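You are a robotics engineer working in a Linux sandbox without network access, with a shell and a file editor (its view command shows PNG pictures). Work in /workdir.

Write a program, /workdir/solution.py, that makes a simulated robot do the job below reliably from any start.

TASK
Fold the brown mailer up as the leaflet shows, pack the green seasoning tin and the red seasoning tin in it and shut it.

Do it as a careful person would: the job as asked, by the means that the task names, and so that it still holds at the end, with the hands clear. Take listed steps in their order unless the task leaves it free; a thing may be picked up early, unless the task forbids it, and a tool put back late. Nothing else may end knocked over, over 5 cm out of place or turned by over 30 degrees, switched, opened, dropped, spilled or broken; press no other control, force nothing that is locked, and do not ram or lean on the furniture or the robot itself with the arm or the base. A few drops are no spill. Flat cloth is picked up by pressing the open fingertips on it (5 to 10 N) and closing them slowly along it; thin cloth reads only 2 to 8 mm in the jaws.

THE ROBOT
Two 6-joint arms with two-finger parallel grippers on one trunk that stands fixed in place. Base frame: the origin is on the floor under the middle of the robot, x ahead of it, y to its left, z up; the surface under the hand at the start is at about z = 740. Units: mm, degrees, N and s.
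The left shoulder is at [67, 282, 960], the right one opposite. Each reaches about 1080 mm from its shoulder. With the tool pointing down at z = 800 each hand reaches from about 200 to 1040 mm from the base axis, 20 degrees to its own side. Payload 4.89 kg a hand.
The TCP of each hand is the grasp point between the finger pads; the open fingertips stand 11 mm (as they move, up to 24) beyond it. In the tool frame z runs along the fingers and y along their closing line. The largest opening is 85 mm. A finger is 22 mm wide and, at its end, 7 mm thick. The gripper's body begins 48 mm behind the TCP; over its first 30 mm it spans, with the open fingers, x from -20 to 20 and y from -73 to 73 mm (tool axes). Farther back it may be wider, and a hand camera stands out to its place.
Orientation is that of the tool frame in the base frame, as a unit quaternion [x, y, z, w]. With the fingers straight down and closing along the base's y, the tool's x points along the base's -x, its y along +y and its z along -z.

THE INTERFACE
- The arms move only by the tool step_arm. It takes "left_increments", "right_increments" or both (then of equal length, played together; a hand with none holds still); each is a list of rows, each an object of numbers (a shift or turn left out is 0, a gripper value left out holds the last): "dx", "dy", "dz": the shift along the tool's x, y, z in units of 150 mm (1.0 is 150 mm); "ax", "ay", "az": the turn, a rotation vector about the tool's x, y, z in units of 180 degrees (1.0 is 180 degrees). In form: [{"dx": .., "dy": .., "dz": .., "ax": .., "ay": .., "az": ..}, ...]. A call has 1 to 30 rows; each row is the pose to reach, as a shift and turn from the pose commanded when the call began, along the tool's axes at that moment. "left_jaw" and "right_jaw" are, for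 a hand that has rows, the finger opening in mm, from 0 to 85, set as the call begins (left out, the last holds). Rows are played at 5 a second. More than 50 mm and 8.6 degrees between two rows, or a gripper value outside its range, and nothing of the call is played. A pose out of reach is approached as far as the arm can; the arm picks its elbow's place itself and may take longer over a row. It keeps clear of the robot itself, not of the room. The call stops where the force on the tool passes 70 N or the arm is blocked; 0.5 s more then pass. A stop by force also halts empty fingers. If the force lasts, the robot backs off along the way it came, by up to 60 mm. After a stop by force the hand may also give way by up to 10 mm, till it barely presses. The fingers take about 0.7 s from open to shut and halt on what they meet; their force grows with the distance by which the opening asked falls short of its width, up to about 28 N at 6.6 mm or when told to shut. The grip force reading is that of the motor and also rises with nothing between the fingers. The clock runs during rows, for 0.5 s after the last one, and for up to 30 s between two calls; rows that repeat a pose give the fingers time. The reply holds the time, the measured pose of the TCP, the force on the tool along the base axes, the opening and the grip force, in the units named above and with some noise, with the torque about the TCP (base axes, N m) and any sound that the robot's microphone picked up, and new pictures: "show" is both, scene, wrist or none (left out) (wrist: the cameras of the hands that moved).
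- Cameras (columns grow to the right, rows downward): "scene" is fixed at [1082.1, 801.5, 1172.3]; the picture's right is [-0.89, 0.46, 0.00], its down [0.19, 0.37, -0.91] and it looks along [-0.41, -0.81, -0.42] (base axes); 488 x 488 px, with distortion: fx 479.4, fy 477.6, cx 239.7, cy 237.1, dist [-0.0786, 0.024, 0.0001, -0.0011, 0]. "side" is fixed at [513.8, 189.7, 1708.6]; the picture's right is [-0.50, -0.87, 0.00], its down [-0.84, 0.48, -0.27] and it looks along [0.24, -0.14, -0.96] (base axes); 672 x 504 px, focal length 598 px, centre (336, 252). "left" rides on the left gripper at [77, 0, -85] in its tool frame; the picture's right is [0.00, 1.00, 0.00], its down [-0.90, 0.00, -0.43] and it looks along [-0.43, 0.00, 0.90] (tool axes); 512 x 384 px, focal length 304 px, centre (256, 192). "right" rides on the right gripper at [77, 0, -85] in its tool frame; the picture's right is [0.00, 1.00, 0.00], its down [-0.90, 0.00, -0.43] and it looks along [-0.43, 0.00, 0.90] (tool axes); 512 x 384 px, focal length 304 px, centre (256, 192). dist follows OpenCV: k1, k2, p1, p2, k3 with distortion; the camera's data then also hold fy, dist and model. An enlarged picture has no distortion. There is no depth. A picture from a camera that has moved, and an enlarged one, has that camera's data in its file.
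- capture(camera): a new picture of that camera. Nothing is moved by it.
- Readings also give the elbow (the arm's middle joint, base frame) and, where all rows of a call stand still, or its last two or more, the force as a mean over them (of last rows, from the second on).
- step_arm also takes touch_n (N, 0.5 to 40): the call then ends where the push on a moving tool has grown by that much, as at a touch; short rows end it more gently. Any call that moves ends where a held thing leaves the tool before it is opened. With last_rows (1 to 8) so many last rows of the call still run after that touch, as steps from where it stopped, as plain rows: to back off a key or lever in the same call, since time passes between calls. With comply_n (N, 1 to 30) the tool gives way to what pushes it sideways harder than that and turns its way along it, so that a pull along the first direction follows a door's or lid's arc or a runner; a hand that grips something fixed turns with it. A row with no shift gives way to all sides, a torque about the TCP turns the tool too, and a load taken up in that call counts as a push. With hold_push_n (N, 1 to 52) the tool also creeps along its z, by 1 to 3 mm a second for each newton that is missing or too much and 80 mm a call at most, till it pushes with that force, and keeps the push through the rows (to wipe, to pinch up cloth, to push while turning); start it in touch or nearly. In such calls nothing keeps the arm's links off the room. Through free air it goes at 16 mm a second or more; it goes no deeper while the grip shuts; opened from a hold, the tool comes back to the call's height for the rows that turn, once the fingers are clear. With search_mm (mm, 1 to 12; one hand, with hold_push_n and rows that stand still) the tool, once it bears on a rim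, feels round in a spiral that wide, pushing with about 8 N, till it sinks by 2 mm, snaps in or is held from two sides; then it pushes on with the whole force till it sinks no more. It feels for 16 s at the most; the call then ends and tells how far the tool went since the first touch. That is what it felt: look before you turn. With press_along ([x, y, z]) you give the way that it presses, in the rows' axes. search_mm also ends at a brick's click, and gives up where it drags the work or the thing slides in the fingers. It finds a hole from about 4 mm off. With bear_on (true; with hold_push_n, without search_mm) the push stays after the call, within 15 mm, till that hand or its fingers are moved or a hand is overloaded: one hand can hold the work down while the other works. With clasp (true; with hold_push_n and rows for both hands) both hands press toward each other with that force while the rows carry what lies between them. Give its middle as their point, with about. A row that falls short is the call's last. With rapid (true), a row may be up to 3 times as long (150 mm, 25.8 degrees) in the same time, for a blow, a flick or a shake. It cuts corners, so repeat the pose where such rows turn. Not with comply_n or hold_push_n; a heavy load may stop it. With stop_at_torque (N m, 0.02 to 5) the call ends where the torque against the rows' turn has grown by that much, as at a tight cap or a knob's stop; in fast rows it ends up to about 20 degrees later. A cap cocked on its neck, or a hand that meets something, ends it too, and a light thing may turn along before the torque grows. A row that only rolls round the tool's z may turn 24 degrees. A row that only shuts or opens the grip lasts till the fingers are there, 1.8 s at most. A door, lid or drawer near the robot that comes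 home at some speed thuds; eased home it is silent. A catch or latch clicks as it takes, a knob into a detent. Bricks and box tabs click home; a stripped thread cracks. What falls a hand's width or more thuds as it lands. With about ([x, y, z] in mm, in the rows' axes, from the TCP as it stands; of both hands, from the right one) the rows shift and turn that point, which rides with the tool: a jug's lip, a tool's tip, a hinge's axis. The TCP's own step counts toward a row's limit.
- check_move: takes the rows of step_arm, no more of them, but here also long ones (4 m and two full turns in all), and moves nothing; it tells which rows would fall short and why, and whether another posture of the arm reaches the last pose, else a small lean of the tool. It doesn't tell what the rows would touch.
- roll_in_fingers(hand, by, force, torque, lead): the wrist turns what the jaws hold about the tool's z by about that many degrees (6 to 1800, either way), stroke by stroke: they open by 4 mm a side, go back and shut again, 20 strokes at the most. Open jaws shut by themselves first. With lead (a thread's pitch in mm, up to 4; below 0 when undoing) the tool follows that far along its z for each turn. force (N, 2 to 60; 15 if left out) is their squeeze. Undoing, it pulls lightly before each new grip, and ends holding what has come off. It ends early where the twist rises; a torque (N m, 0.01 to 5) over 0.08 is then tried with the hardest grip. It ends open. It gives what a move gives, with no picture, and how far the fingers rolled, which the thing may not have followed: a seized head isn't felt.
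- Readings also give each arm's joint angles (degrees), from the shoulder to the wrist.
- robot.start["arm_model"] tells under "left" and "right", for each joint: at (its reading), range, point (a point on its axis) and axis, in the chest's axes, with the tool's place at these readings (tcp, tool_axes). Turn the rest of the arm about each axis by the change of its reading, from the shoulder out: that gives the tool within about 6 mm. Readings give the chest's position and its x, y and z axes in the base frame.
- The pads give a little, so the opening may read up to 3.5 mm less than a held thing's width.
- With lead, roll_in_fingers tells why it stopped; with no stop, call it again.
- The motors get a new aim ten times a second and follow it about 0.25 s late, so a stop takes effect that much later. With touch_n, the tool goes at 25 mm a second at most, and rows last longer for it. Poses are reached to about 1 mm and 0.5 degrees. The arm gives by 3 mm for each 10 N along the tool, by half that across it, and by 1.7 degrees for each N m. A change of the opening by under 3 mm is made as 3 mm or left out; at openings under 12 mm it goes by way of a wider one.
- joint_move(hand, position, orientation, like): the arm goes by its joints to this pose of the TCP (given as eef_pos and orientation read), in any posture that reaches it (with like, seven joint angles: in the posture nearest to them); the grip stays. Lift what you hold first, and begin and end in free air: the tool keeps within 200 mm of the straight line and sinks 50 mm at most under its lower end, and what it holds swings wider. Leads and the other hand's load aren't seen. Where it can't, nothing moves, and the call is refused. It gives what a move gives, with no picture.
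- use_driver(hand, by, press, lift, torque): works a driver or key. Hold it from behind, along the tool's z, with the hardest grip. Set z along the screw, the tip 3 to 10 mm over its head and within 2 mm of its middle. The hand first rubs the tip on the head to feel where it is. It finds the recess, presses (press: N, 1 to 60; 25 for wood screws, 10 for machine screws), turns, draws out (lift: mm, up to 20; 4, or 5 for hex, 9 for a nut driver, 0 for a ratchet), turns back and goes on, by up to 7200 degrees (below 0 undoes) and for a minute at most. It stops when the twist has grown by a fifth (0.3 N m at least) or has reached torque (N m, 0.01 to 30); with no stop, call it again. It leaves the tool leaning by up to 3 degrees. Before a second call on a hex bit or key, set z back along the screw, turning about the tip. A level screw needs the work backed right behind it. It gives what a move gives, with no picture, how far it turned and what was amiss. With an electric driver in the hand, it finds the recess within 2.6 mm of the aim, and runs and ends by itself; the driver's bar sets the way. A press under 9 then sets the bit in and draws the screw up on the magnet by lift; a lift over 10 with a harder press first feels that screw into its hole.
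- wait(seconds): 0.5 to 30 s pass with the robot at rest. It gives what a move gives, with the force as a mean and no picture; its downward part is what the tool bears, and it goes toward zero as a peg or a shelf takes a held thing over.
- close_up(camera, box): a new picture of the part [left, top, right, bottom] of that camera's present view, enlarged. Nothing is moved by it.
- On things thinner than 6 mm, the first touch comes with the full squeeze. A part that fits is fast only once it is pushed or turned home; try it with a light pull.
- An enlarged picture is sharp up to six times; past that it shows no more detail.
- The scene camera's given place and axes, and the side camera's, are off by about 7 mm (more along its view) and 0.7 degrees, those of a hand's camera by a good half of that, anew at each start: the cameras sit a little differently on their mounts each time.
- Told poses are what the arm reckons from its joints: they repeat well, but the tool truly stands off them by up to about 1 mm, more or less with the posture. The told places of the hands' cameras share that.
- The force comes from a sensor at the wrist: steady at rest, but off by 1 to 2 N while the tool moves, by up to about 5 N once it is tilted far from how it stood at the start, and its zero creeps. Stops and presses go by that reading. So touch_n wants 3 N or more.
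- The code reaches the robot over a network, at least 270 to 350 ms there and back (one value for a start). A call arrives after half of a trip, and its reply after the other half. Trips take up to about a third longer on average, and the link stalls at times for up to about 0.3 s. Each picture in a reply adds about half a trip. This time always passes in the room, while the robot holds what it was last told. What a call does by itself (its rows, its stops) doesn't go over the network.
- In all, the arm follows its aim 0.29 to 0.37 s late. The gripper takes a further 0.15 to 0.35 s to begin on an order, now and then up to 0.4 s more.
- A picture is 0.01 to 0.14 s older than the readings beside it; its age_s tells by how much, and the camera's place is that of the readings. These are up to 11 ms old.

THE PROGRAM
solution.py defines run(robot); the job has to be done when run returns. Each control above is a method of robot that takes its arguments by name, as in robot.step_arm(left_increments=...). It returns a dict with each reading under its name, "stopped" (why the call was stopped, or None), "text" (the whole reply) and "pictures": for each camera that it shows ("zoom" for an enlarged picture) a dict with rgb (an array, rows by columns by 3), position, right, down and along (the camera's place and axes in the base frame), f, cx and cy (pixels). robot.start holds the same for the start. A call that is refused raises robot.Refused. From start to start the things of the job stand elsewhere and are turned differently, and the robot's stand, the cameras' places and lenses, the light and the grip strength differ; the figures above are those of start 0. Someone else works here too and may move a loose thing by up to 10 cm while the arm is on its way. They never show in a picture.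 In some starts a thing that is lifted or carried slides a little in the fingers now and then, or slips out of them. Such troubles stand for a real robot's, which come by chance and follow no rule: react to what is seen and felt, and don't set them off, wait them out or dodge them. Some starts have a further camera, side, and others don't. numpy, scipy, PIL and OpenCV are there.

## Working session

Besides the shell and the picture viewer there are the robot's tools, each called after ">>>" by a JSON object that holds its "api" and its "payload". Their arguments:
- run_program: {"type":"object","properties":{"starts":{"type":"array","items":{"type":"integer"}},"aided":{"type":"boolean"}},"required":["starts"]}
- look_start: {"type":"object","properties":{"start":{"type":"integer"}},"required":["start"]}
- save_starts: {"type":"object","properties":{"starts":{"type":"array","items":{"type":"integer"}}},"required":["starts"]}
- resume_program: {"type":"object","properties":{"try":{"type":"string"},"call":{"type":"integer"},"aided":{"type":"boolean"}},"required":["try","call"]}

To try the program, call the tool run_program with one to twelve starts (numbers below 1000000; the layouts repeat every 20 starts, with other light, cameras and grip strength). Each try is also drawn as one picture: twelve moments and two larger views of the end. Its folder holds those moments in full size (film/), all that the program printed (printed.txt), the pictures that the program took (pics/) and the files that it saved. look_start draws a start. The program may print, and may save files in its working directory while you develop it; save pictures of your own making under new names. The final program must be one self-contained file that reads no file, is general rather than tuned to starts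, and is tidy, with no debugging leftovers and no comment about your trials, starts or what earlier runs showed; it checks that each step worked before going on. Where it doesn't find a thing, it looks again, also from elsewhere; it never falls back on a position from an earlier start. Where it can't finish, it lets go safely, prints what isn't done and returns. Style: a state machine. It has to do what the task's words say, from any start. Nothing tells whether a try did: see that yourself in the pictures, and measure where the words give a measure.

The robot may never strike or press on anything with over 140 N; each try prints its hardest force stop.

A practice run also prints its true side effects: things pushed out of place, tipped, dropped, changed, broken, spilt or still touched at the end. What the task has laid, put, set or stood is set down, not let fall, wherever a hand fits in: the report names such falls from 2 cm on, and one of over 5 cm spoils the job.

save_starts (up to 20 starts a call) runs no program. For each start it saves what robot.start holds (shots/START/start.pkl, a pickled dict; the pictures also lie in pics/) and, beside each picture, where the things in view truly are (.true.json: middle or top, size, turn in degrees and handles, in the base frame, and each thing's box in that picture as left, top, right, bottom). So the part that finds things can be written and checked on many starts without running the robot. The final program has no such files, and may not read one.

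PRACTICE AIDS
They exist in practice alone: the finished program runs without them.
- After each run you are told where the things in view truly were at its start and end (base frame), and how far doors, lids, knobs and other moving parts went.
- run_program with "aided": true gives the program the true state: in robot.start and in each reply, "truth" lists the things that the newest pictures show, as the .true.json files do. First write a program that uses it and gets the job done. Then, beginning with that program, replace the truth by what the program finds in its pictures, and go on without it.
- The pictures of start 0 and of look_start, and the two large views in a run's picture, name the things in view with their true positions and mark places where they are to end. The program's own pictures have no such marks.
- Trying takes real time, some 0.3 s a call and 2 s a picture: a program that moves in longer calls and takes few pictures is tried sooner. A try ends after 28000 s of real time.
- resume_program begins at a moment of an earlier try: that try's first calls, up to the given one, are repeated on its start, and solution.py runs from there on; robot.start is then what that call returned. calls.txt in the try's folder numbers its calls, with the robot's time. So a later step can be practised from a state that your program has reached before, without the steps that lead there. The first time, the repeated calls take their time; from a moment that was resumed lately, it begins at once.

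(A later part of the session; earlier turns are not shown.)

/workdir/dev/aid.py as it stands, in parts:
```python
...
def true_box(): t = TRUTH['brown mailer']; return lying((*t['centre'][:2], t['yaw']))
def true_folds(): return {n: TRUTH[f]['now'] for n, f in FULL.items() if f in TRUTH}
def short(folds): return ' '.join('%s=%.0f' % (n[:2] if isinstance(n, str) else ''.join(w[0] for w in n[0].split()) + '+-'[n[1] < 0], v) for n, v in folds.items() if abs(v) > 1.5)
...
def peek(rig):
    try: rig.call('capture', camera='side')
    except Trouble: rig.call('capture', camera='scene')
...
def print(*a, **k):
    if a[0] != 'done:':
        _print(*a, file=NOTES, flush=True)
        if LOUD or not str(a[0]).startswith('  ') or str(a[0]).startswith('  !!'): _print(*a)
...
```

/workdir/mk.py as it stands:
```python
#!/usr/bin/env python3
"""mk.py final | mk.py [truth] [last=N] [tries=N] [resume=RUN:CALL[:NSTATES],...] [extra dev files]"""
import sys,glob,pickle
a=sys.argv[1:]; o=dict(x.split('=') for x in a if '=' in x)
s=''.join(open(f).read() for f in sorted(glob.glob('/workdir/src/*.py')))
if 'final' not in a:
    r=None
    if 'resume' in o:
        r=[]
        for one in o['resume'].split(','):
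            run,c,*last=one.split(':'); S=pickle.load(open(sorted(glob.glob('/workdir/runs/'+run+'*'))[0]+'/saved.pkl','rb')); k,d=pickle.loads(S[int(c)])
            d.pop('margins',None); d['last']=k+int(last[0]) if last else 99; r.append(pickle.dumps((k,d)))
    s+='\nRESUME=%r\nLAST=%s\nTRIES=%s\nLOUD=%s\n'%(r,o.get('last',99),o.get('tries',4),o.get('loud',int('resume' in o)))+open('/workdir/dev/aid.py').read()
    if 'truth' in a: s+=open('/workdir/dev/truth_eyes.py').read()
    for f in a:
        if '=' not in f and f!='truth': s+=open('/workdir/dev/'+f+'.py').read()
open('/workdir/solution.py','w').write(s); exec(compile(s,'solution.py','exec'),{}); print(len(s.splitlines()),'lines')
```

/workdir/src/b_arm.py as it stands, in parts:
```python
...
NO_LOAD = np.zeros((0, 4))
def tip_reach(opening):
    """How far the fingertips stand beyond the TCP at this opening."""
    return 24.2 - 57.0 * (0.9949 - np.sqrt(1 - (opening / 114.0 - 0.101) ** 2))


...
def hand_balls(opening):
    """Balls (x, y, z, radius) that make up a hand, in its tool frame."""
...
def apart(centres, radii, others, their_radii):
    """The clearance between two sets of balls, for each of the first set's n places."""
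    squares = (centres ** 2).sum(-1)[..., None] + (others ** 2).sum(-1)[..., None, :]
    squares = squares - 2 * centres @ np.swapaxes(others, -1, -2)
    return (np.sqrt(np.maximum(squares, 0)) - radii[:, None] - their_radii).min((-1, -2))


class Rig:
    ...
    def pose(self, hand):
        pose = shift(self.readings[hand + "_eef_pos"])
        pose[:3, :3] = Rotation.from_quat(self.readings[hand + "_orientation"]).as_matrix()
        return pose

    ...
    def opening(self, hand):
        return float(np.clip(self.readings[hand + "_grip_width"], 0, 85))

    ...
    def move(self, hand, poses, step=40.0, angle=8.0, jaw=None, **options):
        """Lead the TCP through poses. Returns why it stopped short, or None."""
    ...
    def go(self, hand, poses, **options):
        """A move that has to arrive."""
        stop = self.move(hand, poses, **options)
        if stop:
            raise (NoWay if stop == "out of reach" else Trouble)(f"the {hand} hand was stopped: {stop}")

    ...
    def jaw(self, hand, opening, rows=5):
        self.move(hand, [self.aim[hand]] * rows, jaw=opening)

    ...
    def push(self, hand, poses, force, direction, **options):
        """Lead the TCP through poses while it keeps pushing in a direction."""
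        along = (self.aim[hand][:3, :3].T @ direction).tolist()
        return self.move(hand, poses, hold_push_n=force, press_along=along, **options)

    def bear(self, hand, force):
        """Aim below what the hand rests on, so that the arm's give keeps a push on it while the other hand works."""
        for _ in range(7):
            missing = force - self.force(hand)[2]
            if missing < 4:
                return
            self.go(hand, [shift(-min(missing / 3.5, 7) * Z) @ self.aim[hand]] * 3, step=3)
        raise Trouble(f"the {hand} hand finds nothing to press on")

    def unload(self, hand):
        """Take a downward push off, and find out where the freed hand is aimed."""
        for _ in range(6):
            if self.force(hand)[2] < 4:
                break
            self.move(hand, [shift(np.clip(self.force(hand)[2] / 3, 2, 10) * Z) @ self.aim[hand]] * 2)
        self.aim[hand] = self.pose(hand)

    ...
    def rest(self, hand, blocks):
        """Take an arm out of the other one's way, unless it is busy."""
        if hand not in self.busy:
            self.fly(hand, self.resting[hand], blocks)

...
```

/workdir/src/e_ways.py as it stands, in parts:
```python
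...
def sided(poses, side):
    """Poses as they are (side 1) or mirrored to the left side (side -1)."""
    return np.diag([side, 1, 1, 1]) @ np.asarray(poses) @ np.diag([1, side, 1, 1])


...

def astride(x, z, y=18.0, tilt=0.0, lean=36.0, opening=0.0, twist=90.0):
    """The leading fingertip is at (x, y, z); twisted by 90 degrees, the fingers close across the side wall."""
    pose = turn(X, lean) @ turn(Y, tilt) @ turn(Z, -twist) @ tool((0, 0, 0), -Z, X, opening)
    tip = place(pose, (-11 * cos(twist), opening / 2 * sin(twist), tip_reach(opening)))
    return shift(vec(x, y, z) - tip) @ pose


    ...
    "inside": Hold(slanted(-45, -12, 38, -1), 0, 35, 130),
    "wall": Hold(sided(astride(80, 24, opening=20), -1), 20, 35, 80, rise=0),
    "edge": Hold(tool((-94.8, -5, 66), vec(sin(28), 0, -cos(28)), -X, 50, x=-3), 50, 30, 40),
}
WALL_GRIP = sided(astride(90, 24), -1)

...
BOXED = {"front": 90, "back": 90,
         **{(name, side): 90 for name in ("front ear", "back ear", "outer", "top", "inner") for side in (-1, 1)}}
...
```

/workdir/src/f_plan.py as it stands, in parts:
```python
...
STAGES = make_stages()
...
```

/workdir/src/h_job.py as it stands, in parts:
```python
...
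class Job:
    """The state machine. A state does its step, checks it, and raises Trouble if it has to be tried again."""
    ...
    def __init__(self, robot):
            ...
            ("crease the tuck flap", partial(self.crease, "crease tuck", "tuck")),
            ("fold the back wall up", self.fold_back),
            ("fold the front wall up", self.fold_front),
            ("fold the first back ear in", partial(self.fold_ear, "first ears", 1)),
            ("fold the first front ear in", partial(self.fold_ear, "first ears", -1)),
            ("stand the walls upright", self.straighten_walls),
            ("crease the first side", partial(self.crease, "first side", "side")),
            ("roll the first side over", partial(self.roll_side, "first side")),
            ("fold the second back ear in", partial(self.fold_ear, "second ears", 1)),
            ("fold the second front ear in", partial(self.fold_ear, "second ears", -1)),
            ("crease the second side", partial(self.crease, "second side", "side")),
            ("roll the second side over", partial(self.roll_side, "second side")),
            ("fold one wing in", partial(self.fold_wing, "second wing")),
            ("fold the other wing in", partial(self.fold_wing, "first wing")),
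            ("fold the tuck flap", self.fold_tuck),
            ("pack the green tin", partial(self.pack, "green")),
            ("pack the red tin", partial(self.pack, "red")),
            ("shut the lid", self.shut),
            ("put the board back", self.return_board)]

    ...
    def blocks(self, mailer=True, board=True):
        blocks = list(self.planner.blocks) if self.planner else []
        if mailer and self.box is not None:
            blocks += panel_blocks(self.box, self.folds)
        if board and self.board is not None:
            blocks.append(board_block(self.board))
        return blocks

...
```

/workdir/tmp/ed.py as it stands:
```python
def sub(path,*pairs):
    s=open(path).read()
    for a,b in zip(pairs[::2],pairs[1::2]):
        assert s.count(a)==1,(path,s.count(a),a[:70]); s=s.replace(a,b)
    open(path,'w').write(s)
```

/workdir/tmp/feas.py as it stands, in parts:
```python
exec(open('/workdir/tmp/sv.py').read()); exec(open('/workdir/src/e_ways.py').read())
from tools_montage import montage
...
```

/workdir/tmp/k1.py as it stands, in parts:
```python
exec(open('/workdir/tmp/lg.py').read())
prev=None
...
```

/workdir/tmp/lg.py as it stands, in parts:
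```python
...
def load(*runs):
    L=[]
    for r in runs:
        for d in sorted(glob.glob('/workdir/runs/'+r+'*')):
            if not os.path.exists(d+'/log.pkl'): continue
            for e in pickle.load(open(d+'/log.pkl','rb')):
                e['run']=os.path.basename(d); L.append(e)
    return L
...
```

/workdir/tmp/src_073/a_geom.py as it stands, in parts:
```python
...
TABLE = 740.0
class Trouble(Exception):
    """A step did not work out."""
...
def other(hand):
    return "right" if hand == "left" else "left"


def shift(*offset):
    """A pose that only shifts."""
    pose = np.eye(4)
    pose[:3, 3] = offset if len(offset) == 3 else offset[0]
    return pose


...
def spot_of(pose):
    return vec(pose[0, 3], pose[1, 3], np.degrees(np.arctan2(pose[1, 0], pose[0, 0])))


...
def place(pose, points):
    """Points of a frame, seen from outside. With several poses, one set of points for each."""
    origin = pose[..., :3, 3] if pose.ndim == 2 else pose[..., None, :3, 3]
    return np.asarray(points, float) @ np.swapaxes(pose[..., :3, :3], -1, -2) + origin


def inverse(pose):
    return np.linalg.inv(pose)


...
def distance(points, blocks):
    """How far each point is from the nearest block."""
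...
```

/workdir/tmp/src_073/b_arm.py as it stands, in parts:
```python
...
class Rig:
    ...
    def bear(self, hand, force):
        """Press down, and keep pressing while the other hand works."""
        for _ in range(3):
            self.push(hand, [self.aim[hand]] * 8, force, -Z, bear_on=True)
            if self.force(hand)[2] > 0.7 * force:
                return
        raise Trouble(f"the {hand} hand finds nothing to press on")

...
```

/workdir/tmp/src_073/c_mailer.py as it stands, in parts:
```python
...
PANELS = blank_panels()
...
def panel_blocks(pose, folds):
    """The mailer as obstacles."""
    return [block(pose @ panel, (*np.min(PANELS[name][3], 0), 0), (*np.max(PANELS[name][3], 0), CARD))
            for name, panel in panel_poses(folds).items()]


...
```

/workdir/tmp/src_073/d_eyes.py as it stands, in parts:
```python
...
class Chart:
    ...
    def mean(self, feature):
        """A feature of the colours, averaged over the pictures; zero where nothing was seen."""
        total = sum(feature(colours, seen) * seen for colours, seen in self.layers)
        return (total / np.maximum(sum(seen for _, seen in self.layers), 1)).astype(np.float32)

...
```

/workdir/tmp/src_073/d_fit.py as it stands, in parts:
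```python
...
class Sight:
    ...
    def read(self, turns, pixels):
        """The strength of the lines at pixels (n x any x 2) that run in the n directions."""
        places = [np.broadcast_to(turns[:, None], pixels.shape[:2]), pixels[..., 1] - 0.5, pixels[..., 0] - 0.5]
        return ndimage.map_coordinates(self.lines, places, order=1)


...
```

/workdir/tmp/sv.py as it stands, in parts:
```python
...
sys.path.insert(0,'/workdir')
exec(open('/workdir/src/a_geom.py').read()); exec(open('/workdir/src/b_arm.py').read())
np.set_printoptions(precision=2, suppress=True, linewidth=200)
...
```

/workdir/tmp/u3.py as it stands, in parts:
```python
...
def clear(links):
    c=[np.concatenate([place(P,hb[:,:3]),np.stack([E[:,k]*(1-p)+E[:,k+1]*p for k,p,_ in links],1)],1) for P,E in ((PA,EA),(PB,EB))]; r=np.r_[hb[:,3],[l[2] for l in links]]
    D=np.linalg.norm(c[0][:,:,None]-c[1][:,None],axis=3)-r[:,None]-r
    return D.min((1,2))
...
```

>>> {"api": "resume_program", "payload": {"try": "076_start21", "call": 390, "aided": true}}

```text
start 21: the program ran to its end; ended at 1347 s after 36 calls; force stops 2, the hardest at 103 N; side effects: tin board was pushed out of place; gift box is still touched; gift box left side is still touched; gift box left roll is still touched; gift box left inner is still touched; picture: runs/080_start21/film.png
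truly, at the start (base frame, mm): brown mailer middle [430.0, 621.0, 741.0], turned -57.0 degrees; seasoning tin middle [484.0, 333.0, 756.0], turned -120.0 degrees; brown mailer inside top [433.0, 623.0, 743.0], turned -57.0 degrees; seasoning tin middle [571.0, 284.0, 756.0], turned -120.0 degrees; brown mailer front wall middle [358.0, 574.0, 741.0], turned to 0.0 degrees (shut 90.0, open 0.0); brown mailer right front ear middle [422.0, 480.0, 741.0], turned to -0.0 degrees (shut 90.0, open 0.0); brown mailer right outer wall middle [498.0, 516.0, 741.0], turned to -0.0 degrees (shut 90.0, open 0.0); brown mailer right wall top middle [517.0, 487.0, 741.0], turned to 0.0 degrees (shut 90.0, open 0.0); brown mailer left front ear middle [297.0, 670.0, 741.0], turned to -0.0 degrees (shut 90.0, open 0.0); brown mailer right inner wall middle [536.0, 458.0, 741.0], turned to 0.0 degrees (shut 90.0, open 0.0); brown mailer right back ear middle [562.0, 572.0, 741.0], turned to 0.0 degrees (shut 90.0, open 0.0); brown mailer back wall middle [502.0, 668.0, 741.0], turned to -0.0 degrees (shut 90.0, open 0.0); prep board middle [527.0, 309.0, 743.0], turned -120.0 degrees; brown mailer left outer wall middle [361.0, 726.0, 741.0], turned to -0.0 degrees (shut 90.0, open 0.0); brown mailer left wall top middle [342.0, 755.0, 741.0], turned to 0.0 degrees (shut 90.0, open 0.0); brown mailer left back ear middle [438.0, 762.0, 741.0], turned to 0.0 degrees (shut 90.0, open 0.0)
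truly, at the end (base frame, mm): brown mailer middle [571.0, 299.0, 742.0], turned -90.0 degrees; seasoning tin middle [779.0, 148.0, 756.0], turned -120.0 degrees; brown mailer inside top [575.0, 299.0, 743.0], turned -90.0 degrees; seasoning tin middle [866.0, 97.0, 756.0], turned -120.0 degrees; brown mailer left inner wall middle [571.0, 386.0, 773.0], turned to 85.8 degrees (shut 90.0, open 0.0); brown mailer left outer wall middle [571.0, 393.0, 773.0], turned to 89.7 degrees (shut 90.0, open 0.0); brown mailer left wall top middle [571.0, 390.0, 804.0], turned to 94.7 degrees (shut 90.0, open 0.0); brown mailer left front ear middle [541.0, 390.0, 772.0], turned to 89.5 degrees (shut 90.0, open 0.0); brown mailer left lid wing middle [623.0, 404.0, 857.0], turned to 0.4 degrees (shut 90.0, open 0.0); brown mailer back wall middle [625.0, 299.0, 773.0], turned to 90.1 degrees (shut 90.0, open 0.0); brown mailer front wall middle [517.0, 300.0, 773.0], turned to 90.2 degrees (shut 90.0, open 0.0); brown mailer lid middle [623.0, 299.0, 857.0], turned to 2.0 degrees (shut 90.0, open 0.0); brown mailer right back ear middle [601.0, 212.0, 772.0], turned to 97.3 degrees (shut 90.0, open 0.0); brown mailer right front ear middle [540.0, 212.0, 772.0], turned to 95.4 degrees (shut 90.0, open 0.0); brown mailer tuck flap middle [611.0, 299.0, 935.0], turned to 19.0 degrees (shut 90.0, open 0.0); brown mailer right outer wall middle [571.0, 174.0, 742.0], turned to 0.0 degrees (shut 90.0, open 0.0)
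truly, parts that move: brown mailer front wall turns from 90 (shut) to 0 (open) degrees: 0 at the start, 0 to 90.2 on the way, 90.2 at the end; brown mailer right front ear turns from 90 (shut) to 0 (open) degrees: -0 at the start, -0 to 95.5 on the way, 95.4 at the end; brown mailer right outer wall turns from 90 (shut) to 0 (open) degrees: -0 at the start, -0.1 to 0.2 on the way, 0 at the end; brown mailer right wall top turns from 90 (shut) to 0 (open) degrees: 0 at the start, 0 to 44.1 on the way, 18.6 at the end; brown mailer left front ear turns from 90 (shut) to 0 (open) degrees: -0 at the start, -0 to 89.5 on the way, 89.5 at the end; brown mailer right inner wall turns from 90 (shut) to 0 (open) degrees: 0 at the start, -0.2 to 15.8 on the way, 3 at the end; brown mailer right back ear turns from 90 (shut) to 0 (open) degrees: 0 at the start, 0 to 97.4 on the way, 97.3 at the end; brown mailer back wall turns from 90 (shut) to 0 (open) degrees: -0 at the start, -0 to 90.1 on the way, 90.1 at the end
  !! 422 stopped in row 5 (left hand): the force on the tool passed its limit a
trouble (roll the second side over): the left hand was stopped: stopped in row 5 (left hand): the force on the tool passed its limit at 103 N (the readings are from after the stop); the commanded pose is now the measured one
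  !! 426 stopped in row 1 (left hand): the force on the tool passed its limit a
trouble (roll the second side over): the left hand was stopped: stopped in row 1 (left hand): the force on the tool passed its limit at 80 N (the readings are from after the stop); the commanded pose is now the measured one
NOT DONE
39 36 *14 *2 *-0 *-0 *15 *27 *33 33 33 32 31 34 32 !8 2 1(8) 1 2 2 2 2 2 3 3 *2 *!4 *5 *!8
```

```bash
cd /workdir
python3 - <<'EOF'
exec(open('tmp/ed.py').read())
sub('src/b_arm.py','''        """Aim below what the hand rests on, so that the arm's give keeps a push on it while the other hand works."""
        for _ in range(7):
            missing = force - self.force(hand)[2]
            if missing < 4:
                return
            self.go(hand, [shift(-min(missing / 3.5, 7) * Z) @ self.aim[hand]] * 3, step=3)
''','''        """Press down, and keep pressing while the other hand works."""
        for _ in range(3):
            self.push(hand, [self.aim[hand]] * 8, force, -Z, bear_on=True)
            if self.force(hand)[2] > 0.7 * force:
                return
''')
EOF
cat > dev/e49.py <<'EOF'

def crease(self, stage, name):
    rig = self.rig; hand = other(self.stations[stage][1]); side = self.stations[stage][2]; work = other(hand)
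    rig.rest(work, self.blocks()); rig.unload(hand)
    a = rig.aim[hand]; rig.load[hand] = np.zeros((1, 4)); rig.move(hand, shift(3, 150, 2) @ a, step=15); rig.load[hand] = NO_LOAD; rig.move(hand, shift(3, 150, 0) @ a)
    def where():
        peek(rig); B = true_box(); return place(inverse(B) @ rig.pose(hand), (0, 0, tip_reach(rig.opening(hand)))).round(1)
    for lean, z, force in CONFIGS:
        rig.unload(hand); rig.jaw(hand, 22); peek(rig); B = true_box()
        rig.go(hand, rig.aim[hand] @ shift(0, 0, -25), step=10)
        rig.aim[hand] = rig.pose(hand)
        rig.go(hand, B @ sided(sided(astride(80, z + 15, lean=lean, opening=20), -1), side), step=10, angle=4)
        rig.go(hand, [B @ sided(sided(astride(80, z, lean=lean, opening=20), -1), side)] * 2, step=5)
        rig.go(hand, [B @ sided(sided(astride(90, z, lean=lean), -1), side)] * 6, jaw=0)
        out = [where()]; stop = rig.push(hand, [rig.aim[hand]] * 8, force, -Z, bear_on=True); out.append(where()); F = []; stops = int(bool(stop))
        for k in range(24):
            stops += bool(rig.move(work, shift(0, 0, 4 * (-1) ** k) @ rig.aim[work])); F.append(B[:3, :3].T @ rig.force(hand))
        out.append(where()); F = np.array(F)
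        print('lean', lean, 'z', z, 'N', force, *out, 'mean', F.mean(0), 'std', F.std(0), 'max %.0f' % np.linalg.norm(F, axis=1).max(), 'stops', stops, 'box', spot_of(inverse(B) @ true_box()))
    raise Trouble('end')
CONFIGS = [(36, 24, 35), (36, 24, 20), (36, 30, 26), (44, 27, 35), (25, 12, 35), (30, 12, 35), (36, 14, 35), (40, 22, 35)]
Job.crease = crease
EOF
./mk.py resume=076_start21:390:1 tries=1 loud=0 e49
```

```text
2369 lines
```

>>> {"api": "resume_program", "payload": {"try": "076_start21", "call": 390, "aided": true}}

```text
start 21: the program ran to its end; ended at 1636 s after 290 calls; force stops 1, the hardest at 86 N; side effects: tin board was pushed out of place; gift box left side is still touched; gift box left roll is still touched; gift box left inner is still touched; picture: runs/081_start21/film.png
truly, at the start (base frame, mm): brown mailer middle [430.0, 621.0, 741.0], turned -57.0 degrees; seasoning tin middle [484.0, 333.0, 756.0], turned -120.0 degrees; brown mailer inside top [433.0, 623.0, 743.0], turned -57.0 degrees; seasoning tin middle [571.0, 284.0, 756.0], turned -120.0 degrees; brown mailer front wall middle [358.0, 574.0, 741.0], turned to 0.0 degrees (shut 90.0, open 0.0); brown mailer right front ear middle [422.0, 480.0, 741.0], turned to -0.0 degrees (shut 90.0, open 0.0); brown mailer right outer wall middle [498.0, 516.0, 741.0], turned to -0.0 degrees (shut 90.0, open 0.0); brown mailer right wall top middle [517.0, 487.0, 741.0], turned to 0.0 degrees (shut 90.0, open 0.0); brown mailer left front ear middle [297.0, 670.0, 741.0], turned to -0.0 degrees (shut 90.0, open 0.0); brown mailer right inner wall middle [536.0, 458.0, 741.0], turned to 0.0 degrees (shut 90.0, open 0.0); brown mailer right back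 ear middle [562.0, 572.0, 741.0], turned to 0.0 degrees (shut 90.0, open 0.0); brown mailer back wall middle [502.0, 668.0, 741.0], turned to -0.0 degrees (shut 90.0, open 0.0); prep board middle [527.0, 309.0, 743.0], turned -120.0 degrees; brown mailer left outer wall middle [361.0, 726.0, 741.0], turned to -0.0 degrees (shut 90.0, open 0.0); brown mailer left wall top middle [342.0, 755.0, 741.0], turned to 0.0 degrees (shut 90.0, open 0.0); brown mailer left back ear middle [438.0, 762.0, 741.0], turned to 0.0 degrees (shut 90.0, open 0.0)
truly, at the end (base frame, mm): brown mailer middle [557.0, 299.0, 742.0], turned -90.0 degrees; seasoning tin middle [779.0, 148.0, 756.0], turned -120.0 degrees; brown mailer inside top [560.0, 299.0, 743.0], turned -90.0 degrees; seasoning tin middle [866.0, 97.0, 756.0], turned -120.0 degrees; brown mailer left outer wall middle [557.0, 393.0, 773.0], turned to 89.9 degrees (shut 90.0, open 0.0); brown mailer left wall top middle [556.0, 389.0, 804.0], turned to 94.5 degrees (shut 90.0, open 0.0); brown mailer left front ear middle [527.0, 389.0, 772.0], turned to 89.5 degrees (shut 90.0, open 0.0); brown mailer left lid wing middle [608.0, 404.0, 857.0], turned to 0.4 degrees (shut 90.0, open 0.0); brown mailer back wall middle [610.0, 299.0, 773.0], turned to 90.2 degrees (shut 90.0, open 0.0); brown mailer front wall middle [503.0, 299.0, 773.0], turned to 90.3 degrees (shut 90.0, open 0.0); brown mailer lid middle [608.0, 299.0, 857.0], turned to 2.2 degrees (shut 90.0, open 0.0); brown mailer right back ear middle [587.0, 212.0, 772.0], turned to 97.1 degrees (shut 90.0, open 0.0); brown mailer right front ear middle [526.0, 212.0, 772.0], turned to 95.3 degrees (shut 90.0, open 0.0); brown mailer tuck flap middle [596.0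, 299.0, 935.0], turned to 19.1 degrees (shut 90.0, open 0.0); brown mailer right lid wing middle [608.0, 194.0, 857.0], turned to -1.3 degrees (shut 90.0, open 0.0); mailer leaflet middle [823.0, 523.0, 873.0], turned -95.0 degrees
truly, parts that move: brown mailer front wall turns from 90 (shut) to 0 (open) degrees: 0 at the start, 0 to 90.3 on the way, 90.3 at the end; brown mailer right front ear turns from 90 (shut) to 0 (open) degrees: -0 at the start, -0 to 95.5 on the way, 95.3 at the end; brown mailer right outer wall turns from 90 (shut) to 0 (open) degrees: -0 at the start, -0 to -0 on the way, -0 at the end; brown mailer right wall top turns from 90 (shut) to 0 (open) degrees: 0 at the start, 0 to 0 on the way, 0 at the end; brown mailer left front ear turns from 90 (shut) to 0 (open) degrees: -0 at the start, -0 to 89.8 on the way, 89.5 at the end; brown mailer right inner wall turns from 90 (shut) to 0 (open) degrees: 0 at the start, 0 to 0 on the way, 0 at the end; brown mailer right back ear turns from 90 (shut) to 0 (open) degrees: 0 at the start, 0 to 97.4 on the way, 97.1 at the end; brown mailer back wall turns from 90 (shut) to 0 (open) degrees: -0 at the start, -0 to 90.2 on the way, 90.2 at the end
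lean 36 z 24 N 35 [-90.8  18.8  24.7] [-89.7  19.   24.5] [-90.   20.7  18.7] mean [-0.2  0.9 34. ] std [1.2 2.5 3.2] max 40 stops 0 box [0. 0. 0.]
lean 36 z 24 N 20 [-90.4  19.1  24.4] [-90.3  19.4  24.3] [-90.5  21.   18.2] mean [-1.5 -0.  18.6] std [0.5 3.5 4.7] max 29 stops 0 box [ 0. -2.  0.]
lean 36 z 30 N 26 [-89.8  17.8  29.8] [-89.6  18.2  29.7] [-89.8  20.2  23.9] mean [-1.4  0.7 25.2] std [0.5 3.3 3.8] max 31 stops 0 box [-1.  0.  0.]
lean 44 z 27 N 35 [-90.1  18.1  26.9] [-90.1  18.2  26.7] [-90.2  20.   22.1] mean [-1.8  1.7 33.9] std [0.6 2.4 2. ] max 37 stops 0 box [ 0. -1.  0.]
lean 25 z 12 N 35 [-90.2  17.8  12.2] [-90.2  18.1  12. ] [-90.5  19.6   9. ] mean [ 0.8 -3.8 33.5] std [1.2 1.7 1.8] max 38 stops 0 box [0. 0. 0.]
lean 30 z 12 N 35 [-90.   18.5  11.9] [-90.   18.8  11.7] [-90.5  21.3   7.7] mean [-1.2 -1.2 19.7] std [ 0.8  4.  14.9] max 39 stops 0 box [ 0. -3.  0.]
lean 36 z 14 N 35 [-90.   17.5  14.1] [-90.9  18.2  12.4] [-90.   21.2  12.1] mean [-1.3  1.4  7.1] std [0.7 2.4 6.7] max 23 stops 0 box [ 1. -5.  0.]
  !! 672 stopped in row 1 (left hand): the force on the tool passed its limit a
lean 40 z 22 N 35 [-90.2  18.3  21.8] [-90.   18.4  21.1] [-90.2  20.1  15.5] mean [-1.3  1.7 23.6] std [ 1.2  2.3 13.7] max 38 stops 1 box [ 0. -4.  0.]
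trouble (crease the second side): end
NOT DONE
```

```bash
cd /workdir && python3 - <<'EOF'
exec(open('tmp/ed.py').read())
sub('dev/e49.py','for lean, z, force in CONFIGS','for lean, y, z, force in CONFIGS','astride(80, z + 15, lean','astride(80, z + 15, y, lean','astride(80, z, lean','astride(80, z, y, lean','astride(90, z, lean','astride(90, z, y, lean',
'range(24)','range(60)',"; F.append(B[:3, :3].T @ rig.force(hand))","; F.append(B[:3, :3].T @ rig.force(hand)); k % 12 == 11 and out.append('%.1f' % (place(rig.pose(hand), (0, 0, 24.2))[2] - TABLE))",
'[(36, 24, 35), (36, 24, 20), (36, 30, 26), (44, 27, 35), (25, 12, 35), (30, 12, 35), (36, 14, 35), (40, 22, 35)]','[(25, 5, 12, 35), (20, 0, 12, 35), (28, 8, 12, 35), (25, 18, 12, 35), (22, 2, 11, 30)]')
EOF
./mk.py resume=076_start21:390:1 tries=1 loud=0 e49
```

```text
2369 lines
```

>>> {"api": "resume_program", "payload": {"try": "076_start21", "call": 390, "aided": true}}

```text
start 21: the program ran to its end; ended at 1718 s after 368 calls; force stops 0; side effects: tin board was pushed out of place; gift box is still touched; gift box left side is still touched; gift box left inner is still touched; picture: runs/082_start21/film.png
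truly, at the start (base frame, mm): brown mailer middle [430.0, 621.0, 741.0], turned -57.0 degrees; seasoning tin middle [484.0, 333.0, 756.0], turned -120.0 degrees; brown mailer inside top [433.0, 623.0, 743.0], turned -57.0 degrees; seasoning tin middle [571.0, 284.0, 756.0], turned -120.0 degrees; brown mailer front wall middle [358.0, 574.0, 741.0], turned to 0.0 degrees (shut 90.0, open 0.0); brown mailer right front ear middle [422.0, 480.0, 741.0], turned to -0.0 degrees (shut 90.0, open 0.0); brown mailer right outer wall middle [498.0, 516.0, 741.0], turned to -0.0 degrees (shut 90.0, open 0.0); brown mailer right wall top middle [517.0, 487.0, 741.0], turned to 0.0 degrees (shut 90.0, open 0.0); brown mailer left front ear middle [297.0, 670.0, 741.0], turned to -0.0 degrees (shut 90.0, open 0.0); brown mailer right inner wall middle [536.0, 458.0, 741.0], turned to 0.0 degrees (shut 90.0, open 0.0); brown mailer right back ear middle [562.0, 572.0, 741.0], turned to 0.0 degrees (shut 90.0, open 0.0); brown mailer back wall middle [502.0, 668.0, 741.0], turned to -0.0 degrees (shut 90.0, open 0.0); prep board middle [527.0, 309.0, 743.0], turned -120.0 degrees; brown mailer left outer wall middle [361.0, 726.0, 741.0], turned to -0.0 degrees (shut 90.0, open 0.0); brown mailer left wall top middle [342.0, 755.0, 741.0], turned to 0.0 degrees (shut 90.0, open 0.0); brown mailer left back ear middle [438.0, 762.0, 741.0], turned to 0.0 degrees (shut 90.0, open 0.0)
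truly, at the end (base frame, mm): brown mailer middle [570.0, 297.0, 741.0], turned -90.0 degrees; seasoning tin middle [779.0, 148.0, 756.0], turned -120.0 degrees; brown mailer inside top [574.0, 297.0, 743.0], turned -90.0 degrees; seasoning tin middle [866.0, 97.0, 756.0], turned -120.0 degrees; brown mailer left outer wall middle [570.0, 391.0, 773.0], turned to 89.9 degrees (shut 90.0, open 0.0); brown mailer left front ear middle [540.0, 388.0, 772.0], turned to 89.5 degrees (shut 90.0, open 0.0); brown mailer left wall top middle [570.0, 387.0, 804.0], turned to 94.4 degrees (shut 90.0, open 0.0); brown mailer front wall middle [516.0, 298.0, 773.0], turned to 90.1 degrees (shut 90.0, open 0.0); brown mailer left lid wing middle [623.0, 403.0, 857.0], turned to 0.4 degrees (shut 90.0, open 0.0); brown mailer back wall middle [624.0, 297.0, 773.0], turned to 89.8 degrees (shut 90.0, open 0.0); brown mailer lid middle [623.0, 297.0, 857.0], turned to 2.1 degrees (shut 90.0, open 0.0); brown mailer right front ear middle [540.0, 210.0, 772.0], turned to 95.3 degrees (shut 90.0, open 0.0); brown mailer right back ear middle [600.0, 210.0, 772.0], turned to 97.1 degrees (shut 90.0, open 0.0); brown mailer tuck flap middle [611.0, 297.0, 935.0], turned to 19.0 degrees (shut 90.0, open 0.0); brown mailer right outer wall middle [570.0, 172.0, 742.0], turned to 0.1 degrees (shut 90.0, open 0.0); brown mailer right lid wing middle [623.0, 192.0, 857.0], turned to -1.3 degrees (shut 90.0, open 0.0)
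truly, parts that move: brown mailer front wall turns from 90 (shut) to 0 (open) degrees: 0 at the start, 0 to 90.2 on the way, 90.1 at the end; brown mailer right front ear turns from 90 (shut) to 0 (open) degrees: -0 at the start, -0 to 95.5 on the way, 95.3 at the end; brown mailer right outer wall turns from 90 (shut) to 0 (open) degrees: -0 at the start, -0 to 0.1 on the way, 0.1 at the end; brown mailer right wall top turns from 90 (shut) to 0 (open) degrees: 0 at the start, 0 to 0 on the way, 0 at the end; brown mailer left front ear turns from 90 (shut) to 0 (open) degrees: -0 at the start, -0 to 89.7 on the way, 89.5 at the end; brown mailer right inner wall turns from 90 (shut) to 0 (open) degrees: 0 at the start, 0 to 0 on the way, 0 at the end; brown mailer right back ear turns from 90 (shut) to 0 (open) degrees: 0 at the start, 0 to 97.4 on the way, 97.1 at the end; brown mailer back wall turns from 90 (shut) to 0 (open) degrees: -0 at the start, -0 to 89.8 on the way, 89.8 at the end
lean 25 z 12 N 35 [-89.8   4.9  12.7] [-90.    5.9  12.5] 11.0 7.6 6.8 6.8 6.8 [-90.6   7.4   6.6] mean [ 0.1  0.4 34.7] std [1.1 2.5 2.6] max 39 stops 0 box [0. 0. 0.]
lean 20 z 12 N 35 [-89.6   0.3  12.3] [-89.6   0.7  12.1] 10.3 8.7 7.2 6.0 6.0 [-89.8   2.6   5.7] mean [-1.  -0.4 32.8] std [1.  2.  1.2] max 36 stops 0 box [0. 0. 0.]
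lean 28 z 12 N 35 [-90.2   7.9  12.4] [-90.2   8.1  12.2] 9.7 7.5 7.3 7.3 7.3 [-89.7   8.9   7.1] mean [-2.   0.1 33.6] std [0.8 1.8 2.1] max 38 stops 0 box [-1.  1.  0.]
lean 25 z 12 N 35 [-90.5  18.2  11.8] [-90.4  18.4  11.6] 10.9 9.1 7.7 6.9 6.9 [-90.   20.1   6.6] mean [ 0.3 -1.4 34.5] std [1.  2.9 2. ] max 38 stops 0 box [0. 0. 0.]
lean 22 z 11 N 30 [-90.6   2.7  12. ] [-89.6   3.1  11.7] 10.0 8.4 6.2 6.2 6.2 [-90.6   4.7   5.9] mean [-2.   0.4 28.6] std [0.6 1.8 1.9] max 34 stops 0 box [0. 0. 0.]
trouble (crease the second side): end
NOT DONE
```

```bash
cd /workdir
cat > tmp/k2.py <<'EOF'
exec(open('/workdir/tmp/lg.py').read())
def B(pose,op):
    s=hand_balls(op); return place(np.asarray(pose).reshape(-1,4,4),s[:,:3]),s[:,3]
for lean,y,z in ((36,18,24),(36,18,11),(28,8,7),(28,4,7),(26,6,7),(25,2,7),(28,4,12)):
    p=sided(astride(90,z,y,lean=lean),-1); c,r=B(p,9); out=[]
    for lid in (3,0,-45):
        bl=panel_blocks(np.eye(4),{**BOXED,'lid':lid,'tuck':20,('wing',-1):100}); names=list(PANELS)
        out+=['%s%.0f'%(str(n)[:7],(distance(c[0],[bl[names.index(n)]])-r).min()) for n in ([('wing',-1),'front','lid'] if lid==3 else [])]
    for st in ('second ears','second side','second wing','tuck'):
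        w,wr=B(STAGES[st].work,30); out.append('%s %.0f'%(st,apart(w,wr,c,r).min()))
    print(lean,y,z,out)
EOF
python3 tmp/k2.py
```

```text
36 18 24 ["('wing'-4", 'front13', 'lid40', 'second ears 36', 'second side 38', 'second wing 63', 'tuck 68']
36 18 11 ["('wing'-4", 'front1', 'lid47', 'second ears 39', 'second side 38', 'second wing 67', 'tuck 71']
28 8 7 ["('wing'-11", 'front5', 'lid39', 'second ears 39', 'second side 38', 'second wing 62', 'tuck 67']
28 4 7 ["('wing'-7", 'front3', 'lid43', 'second ears 40', 'second side 38', 'second wing 64', 'tuck 68']
26 6 7 ["('wing'-13", 'front6', 'lid37', 'second ears 38', 'second side 38', 'second wing 61', 'tuck 66']
25 2 7 ["('wing'-11", 'front6', 'lid39', 'second ears 38', 'second side 38', 'second wing 61', 'tuck 66']
28 4 12 ["('wing'-7", 'front8', 'lid43', 'second ears 38', 'second side 38', 'second wing 62', 'tuck 67']
```

```bash
cd /workdir && python3 - <<'EOF'
exec(open('tmp/ed.py').read())
sub('src/e_ways.py','sided(astride(80, 24, opening=20), -1), 20, 35, 80, rise=0)','sided(astride(80, 13, opening=20), -1), 20, 35, 85, rise=0)',
'WALL_GRIP = sided(astride(90, 24), -1)','WALL_GRIP = sided(astride(90, 13), -1)',
'def astride(x, z, y=18.0, tilt=0.0, lean=36.0,','def astride(x, z, y=3.0, tilt=0.0, lean=25.0,')
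EOF
grep -n "astride(" src/*.py | cut -c1-170
cat > dev/e50.py <<'EOF'

_prepare = Job.prepare
def prepare(self, stage):
    if stage == 'second side' and not hasattr(self, 'fresh'):
        self.fresh = 1; (name, hand, side), rig = self.holding, self.rig
        rig.rest(other(hand), self.blocks()); rig.unload(hand); rig.jaw(hand, 22); rig.go(hand, rig.aim[hand] @ shift(0, 0, -95), step=15); self.holding = None; rig.busy.clear()
    r = _prepare(self, stage); peek(self.rig); F = true_folds(); h = self.holding[1]
    print('held', stage, self.holding, short({k: v for k, v in F.items() if k in ('lid', 'front') or k[0] == 'wing'}), (true_box()[:3, :3].T @ self.rig.force(h)).round(), place(inverse(true_box()) @ self.rig.pose(h), (0, 0, 24.2)).round())
    return r
Job.prepare = prepare
EOF
./mk.py resume=076_start21:390 loud=0 e50
```

```text
src/e_ways.py:29:def astride(x, z, y=3.0, tilt=0.0, lean=25.0, opening=0.0, twist=90.0):
src/e_ways.py:55:    "wall": Hold(sided(astride(80, 13, opening=20), -1), 20, 35, 85, rise=0),
src/e_ways.py:58:WALL_GRIP = sided(astride(90, 13), -1)
src/e_ways.py:113:    return astride(86.3 + 120 * cos(angle), 120 * sin(angle) - 24, -14 * part, 18, 12 * part, 20, twist=0)
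src/e_ways.py:116:SIDE_UP = ([astride(x, 7.5, 0, 15, 0, 20, twist=0) for x in (230, 215)]
src/e_ways.py:118:ROLL = [(astride(*step), step[-1]) for step in
src/e_ways.py:121:SQUEEZE = astride(91, 27, 26, lean=44)
2357 lines
```

>>> {"api": "resume_program", "payload": {"try": "076_start21", "call": 390, "aided": true}}

```text
start 21: the program ran to its end; ended at 1853 s after 212 calls; force stops 0; side effects: tin board was pushed out of place; picture: runs/083_start21/film.png
truly, at the start (base frame, mm): brown mailer middle [430.0, 621.0, 741.0], turned -57.0 degrees; seasoning tin middle [484.0, 333.0, 756.0], turned -120.0 degrees; brown mailer inside top [433.0, 623.0, 743.0], turned -57.0 degrees; seasoning tin middle [571.0, 284.0, 756.0], turned -120.0 degrees; brown mailer front wall middle [358.0, 574.0, 741.0], turned to 0.0 degrees (shut 90.0, open 0.0); brown mailer right front ear middle [422.0, 480.0, 741.0], turned to -0.0 degrees (shut 90.0, open 0.0); brown mailer right outer wall middle [498.0, 516.0, 741.0], turned to -0.0 degrees (shut 90.0, open 0.0); brown mailer right wall top middle [517.0, 487.0, 741.0], turned to 0.0 degrees (shut 90.0, open 0.0); brown mailer left front ear middle [297.0, 670.0, 741.0], turned to -0.0 degrees (shut 90.0, open 0.0); brown mailer right inner wall middle [536.0, 458.0, 741.0], turned to 0.0 degrees (shut 90.0, open 0.0); brown mailer right back ear middle [562.0, 572.0, 741.0], turned to 0.0 degrees (shut 90.0, open 0.0); brown mailer back wall middle [502.0, 668.0, 741.0], turned to -0.0 degrees (shut 90.0, open 0.0); prep board middle [527.0, 309.0, 743.0], turned -120.0 degrees; brown mailer left outer wall middle [361.0, 726.0, 741.0], turned to -0.0 degrees (shut 90.0, open 0.0); brown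 mailer left wall top middle [342.0, 755.0, 741.0], turned to 0.0 degrees (shut 90.0, open 0.0); brown mailer left back ear middle [438.0, 762.0, 741.0], turned to 0.0 degrees (shut 90.0, open 0.0)
truly, at the end (base frame, mm): brown mailer middle [609.0, 302.0, 741.0], turned -91.0 degrees; seasoning tin middle [779.0, 148.0, 756.0], turned -120.0 degrees; brown mailer inside top [613.0, 301.0, 743.0], turned -91.0 degrees; seasoning tin middle [866.0, 97.0, 756.0], turned -120.0 degrees; brown mailer tuck flap middle [649.0, 301.0, 935.0], turned to 19.0 degrees (shut 90.0, open 0.0); brown mailer left lid wing middle [663.0, 406.0, 857.0], turned to 0.4 degrees (shut 90.0, open 0.0); brown mailer left wall top middle [611.0, 392.0, 804.0], turned to 91.8 degrees (shut 90.0, open 0.0)
truly, parts that move: brown mailer front wall turns from 90 (shut) to 0 (open) degrees: 0 at the start, 0 to 90.5 on the way, 90 at the end; brown mailer right front ear turns from 90 (shut) to 0 (open) degrees: -0 at the start, -0 to 95.9 on the way, 89.5 at the end; brown mailer right outer wall turns from 90 (shut) to 0 (open) degrees: -0 at the start, -0.2 to 90.5 on the way, 89.6 at the end; brown mailer right wall top turns from 90 (shut) to 0 (open) degrees: 0 at the start, 0 to 99 on the way, 89.8 at the end; brown mailer left front ear turns from 90 (shut) to 0 (open) degrees: -0 at the start, -0 to 89.5 on the way, 89.5 at the end; brown mailer right inner wall turns from 90 (shut) to 0 (open) degrees: 0 at the start, -0.2 to 108.5 on the way, 89.6 at the end; brown mailer right back ear turns from 90 (shut) to 0 (open) degrees: 0 at the start, 0 to 97.4 on the way, 89.5 at the end; brown mailer back wall turns from 90 (shut) to 0 (open) degrees: -0 at the start, -0 to 90.5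 on the way, 89.9 at the end
held second side ('wall', 'left', 1) fr=90 [-1. -3. 34.] [-90.   3.  12.]
held second side ('wall', 'left', 1) fr=90 [-3.  5. 30.] [-91.   5.   7.]
held second wing ('wall', 'left', 1) fr=90 [ 1. -2. 37.] [-90.   4.   7.]
trouble (fold the other wing in): the mailer moved away from under the hand
trouble (fold the other wing in): the mailer moved away from under the hand
trouble (fold the other wing in): the mailer moved away from under the hand
trouble (fold the other wing in): the mailer moved away from under the hand
trouble (put the board back): there is no free way for the board
NOT DONE: fold the other wing in; fold the tuck flap; pack the green tin; pack the red tin; shut the lid; put the board back
```

```bash
cd /workdir && cut -c1-200 runs/083_start21/notes.txt | head -50
```

```text
held second side ('wall', 'left', 1) fr=90 [-1. -3. 34.] [-90.   3.  12.]
    425 mailer q1.54 t+=-2() i+=20()
    427 mailer2 q1.49 t+=0() i+=19()
  #427 213s 575,300,-89 fr=90 tu=22 ba=90 be+=100 be-=90 fe+=96 fe-=90 i-=86 t-=94 o-=90 i+=19
held second side ('wall', 'left', 1) fr=90 [-3.  5. 30.] [-91.   5.   7.]
    446 ['heard: click, click']
    450 mailer q1.37 o+=91() t+=95() i+=87(85)
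    452 mailer2 q1.43 o+=90(90) t+=98() i+=89(85)
  #452 401s 574,298,-90 be+=90 fe+=90 i+=86 t+=94 o+=90
held second wing ('wall', 'left', 1) fr=90 [ 1. -2. 37.] [-90.   4.   7.]
    462 mailer q1.45 li=0(1) w+=99(98)
    465 mailer2 q1.50 li=0(1) w+=99()
  #465 564s 574,300,-89 w+=99
    482 mailer q1.42  prior off 20 
  #492 685s 592,302,-90 
trouble (fold the other wing in): the mailer moved away from under the hand
    509 mailer q1.17  prior off 18 
  #519 776s 607,305,-89 
trouble (fold the other wing in): the mailer moved away from under the hand
    555 mailer q1.18  prior off 18 
  #564 945s 594,301,-90 
trouble (fold the other wing in): the mailer moved away from under the hand
    581 mailer q1.15  prior off 18 
  #589 1034s 609,302,-90 
trouble (fold the other wing in): the mailer moved away from under the hand
trouble (put the board back): there is no free way for the board
NOT DONE: fold the other wing in; fold the tuck flap; pack the green tin; pack the red tin; shut the lid; put the board back
```

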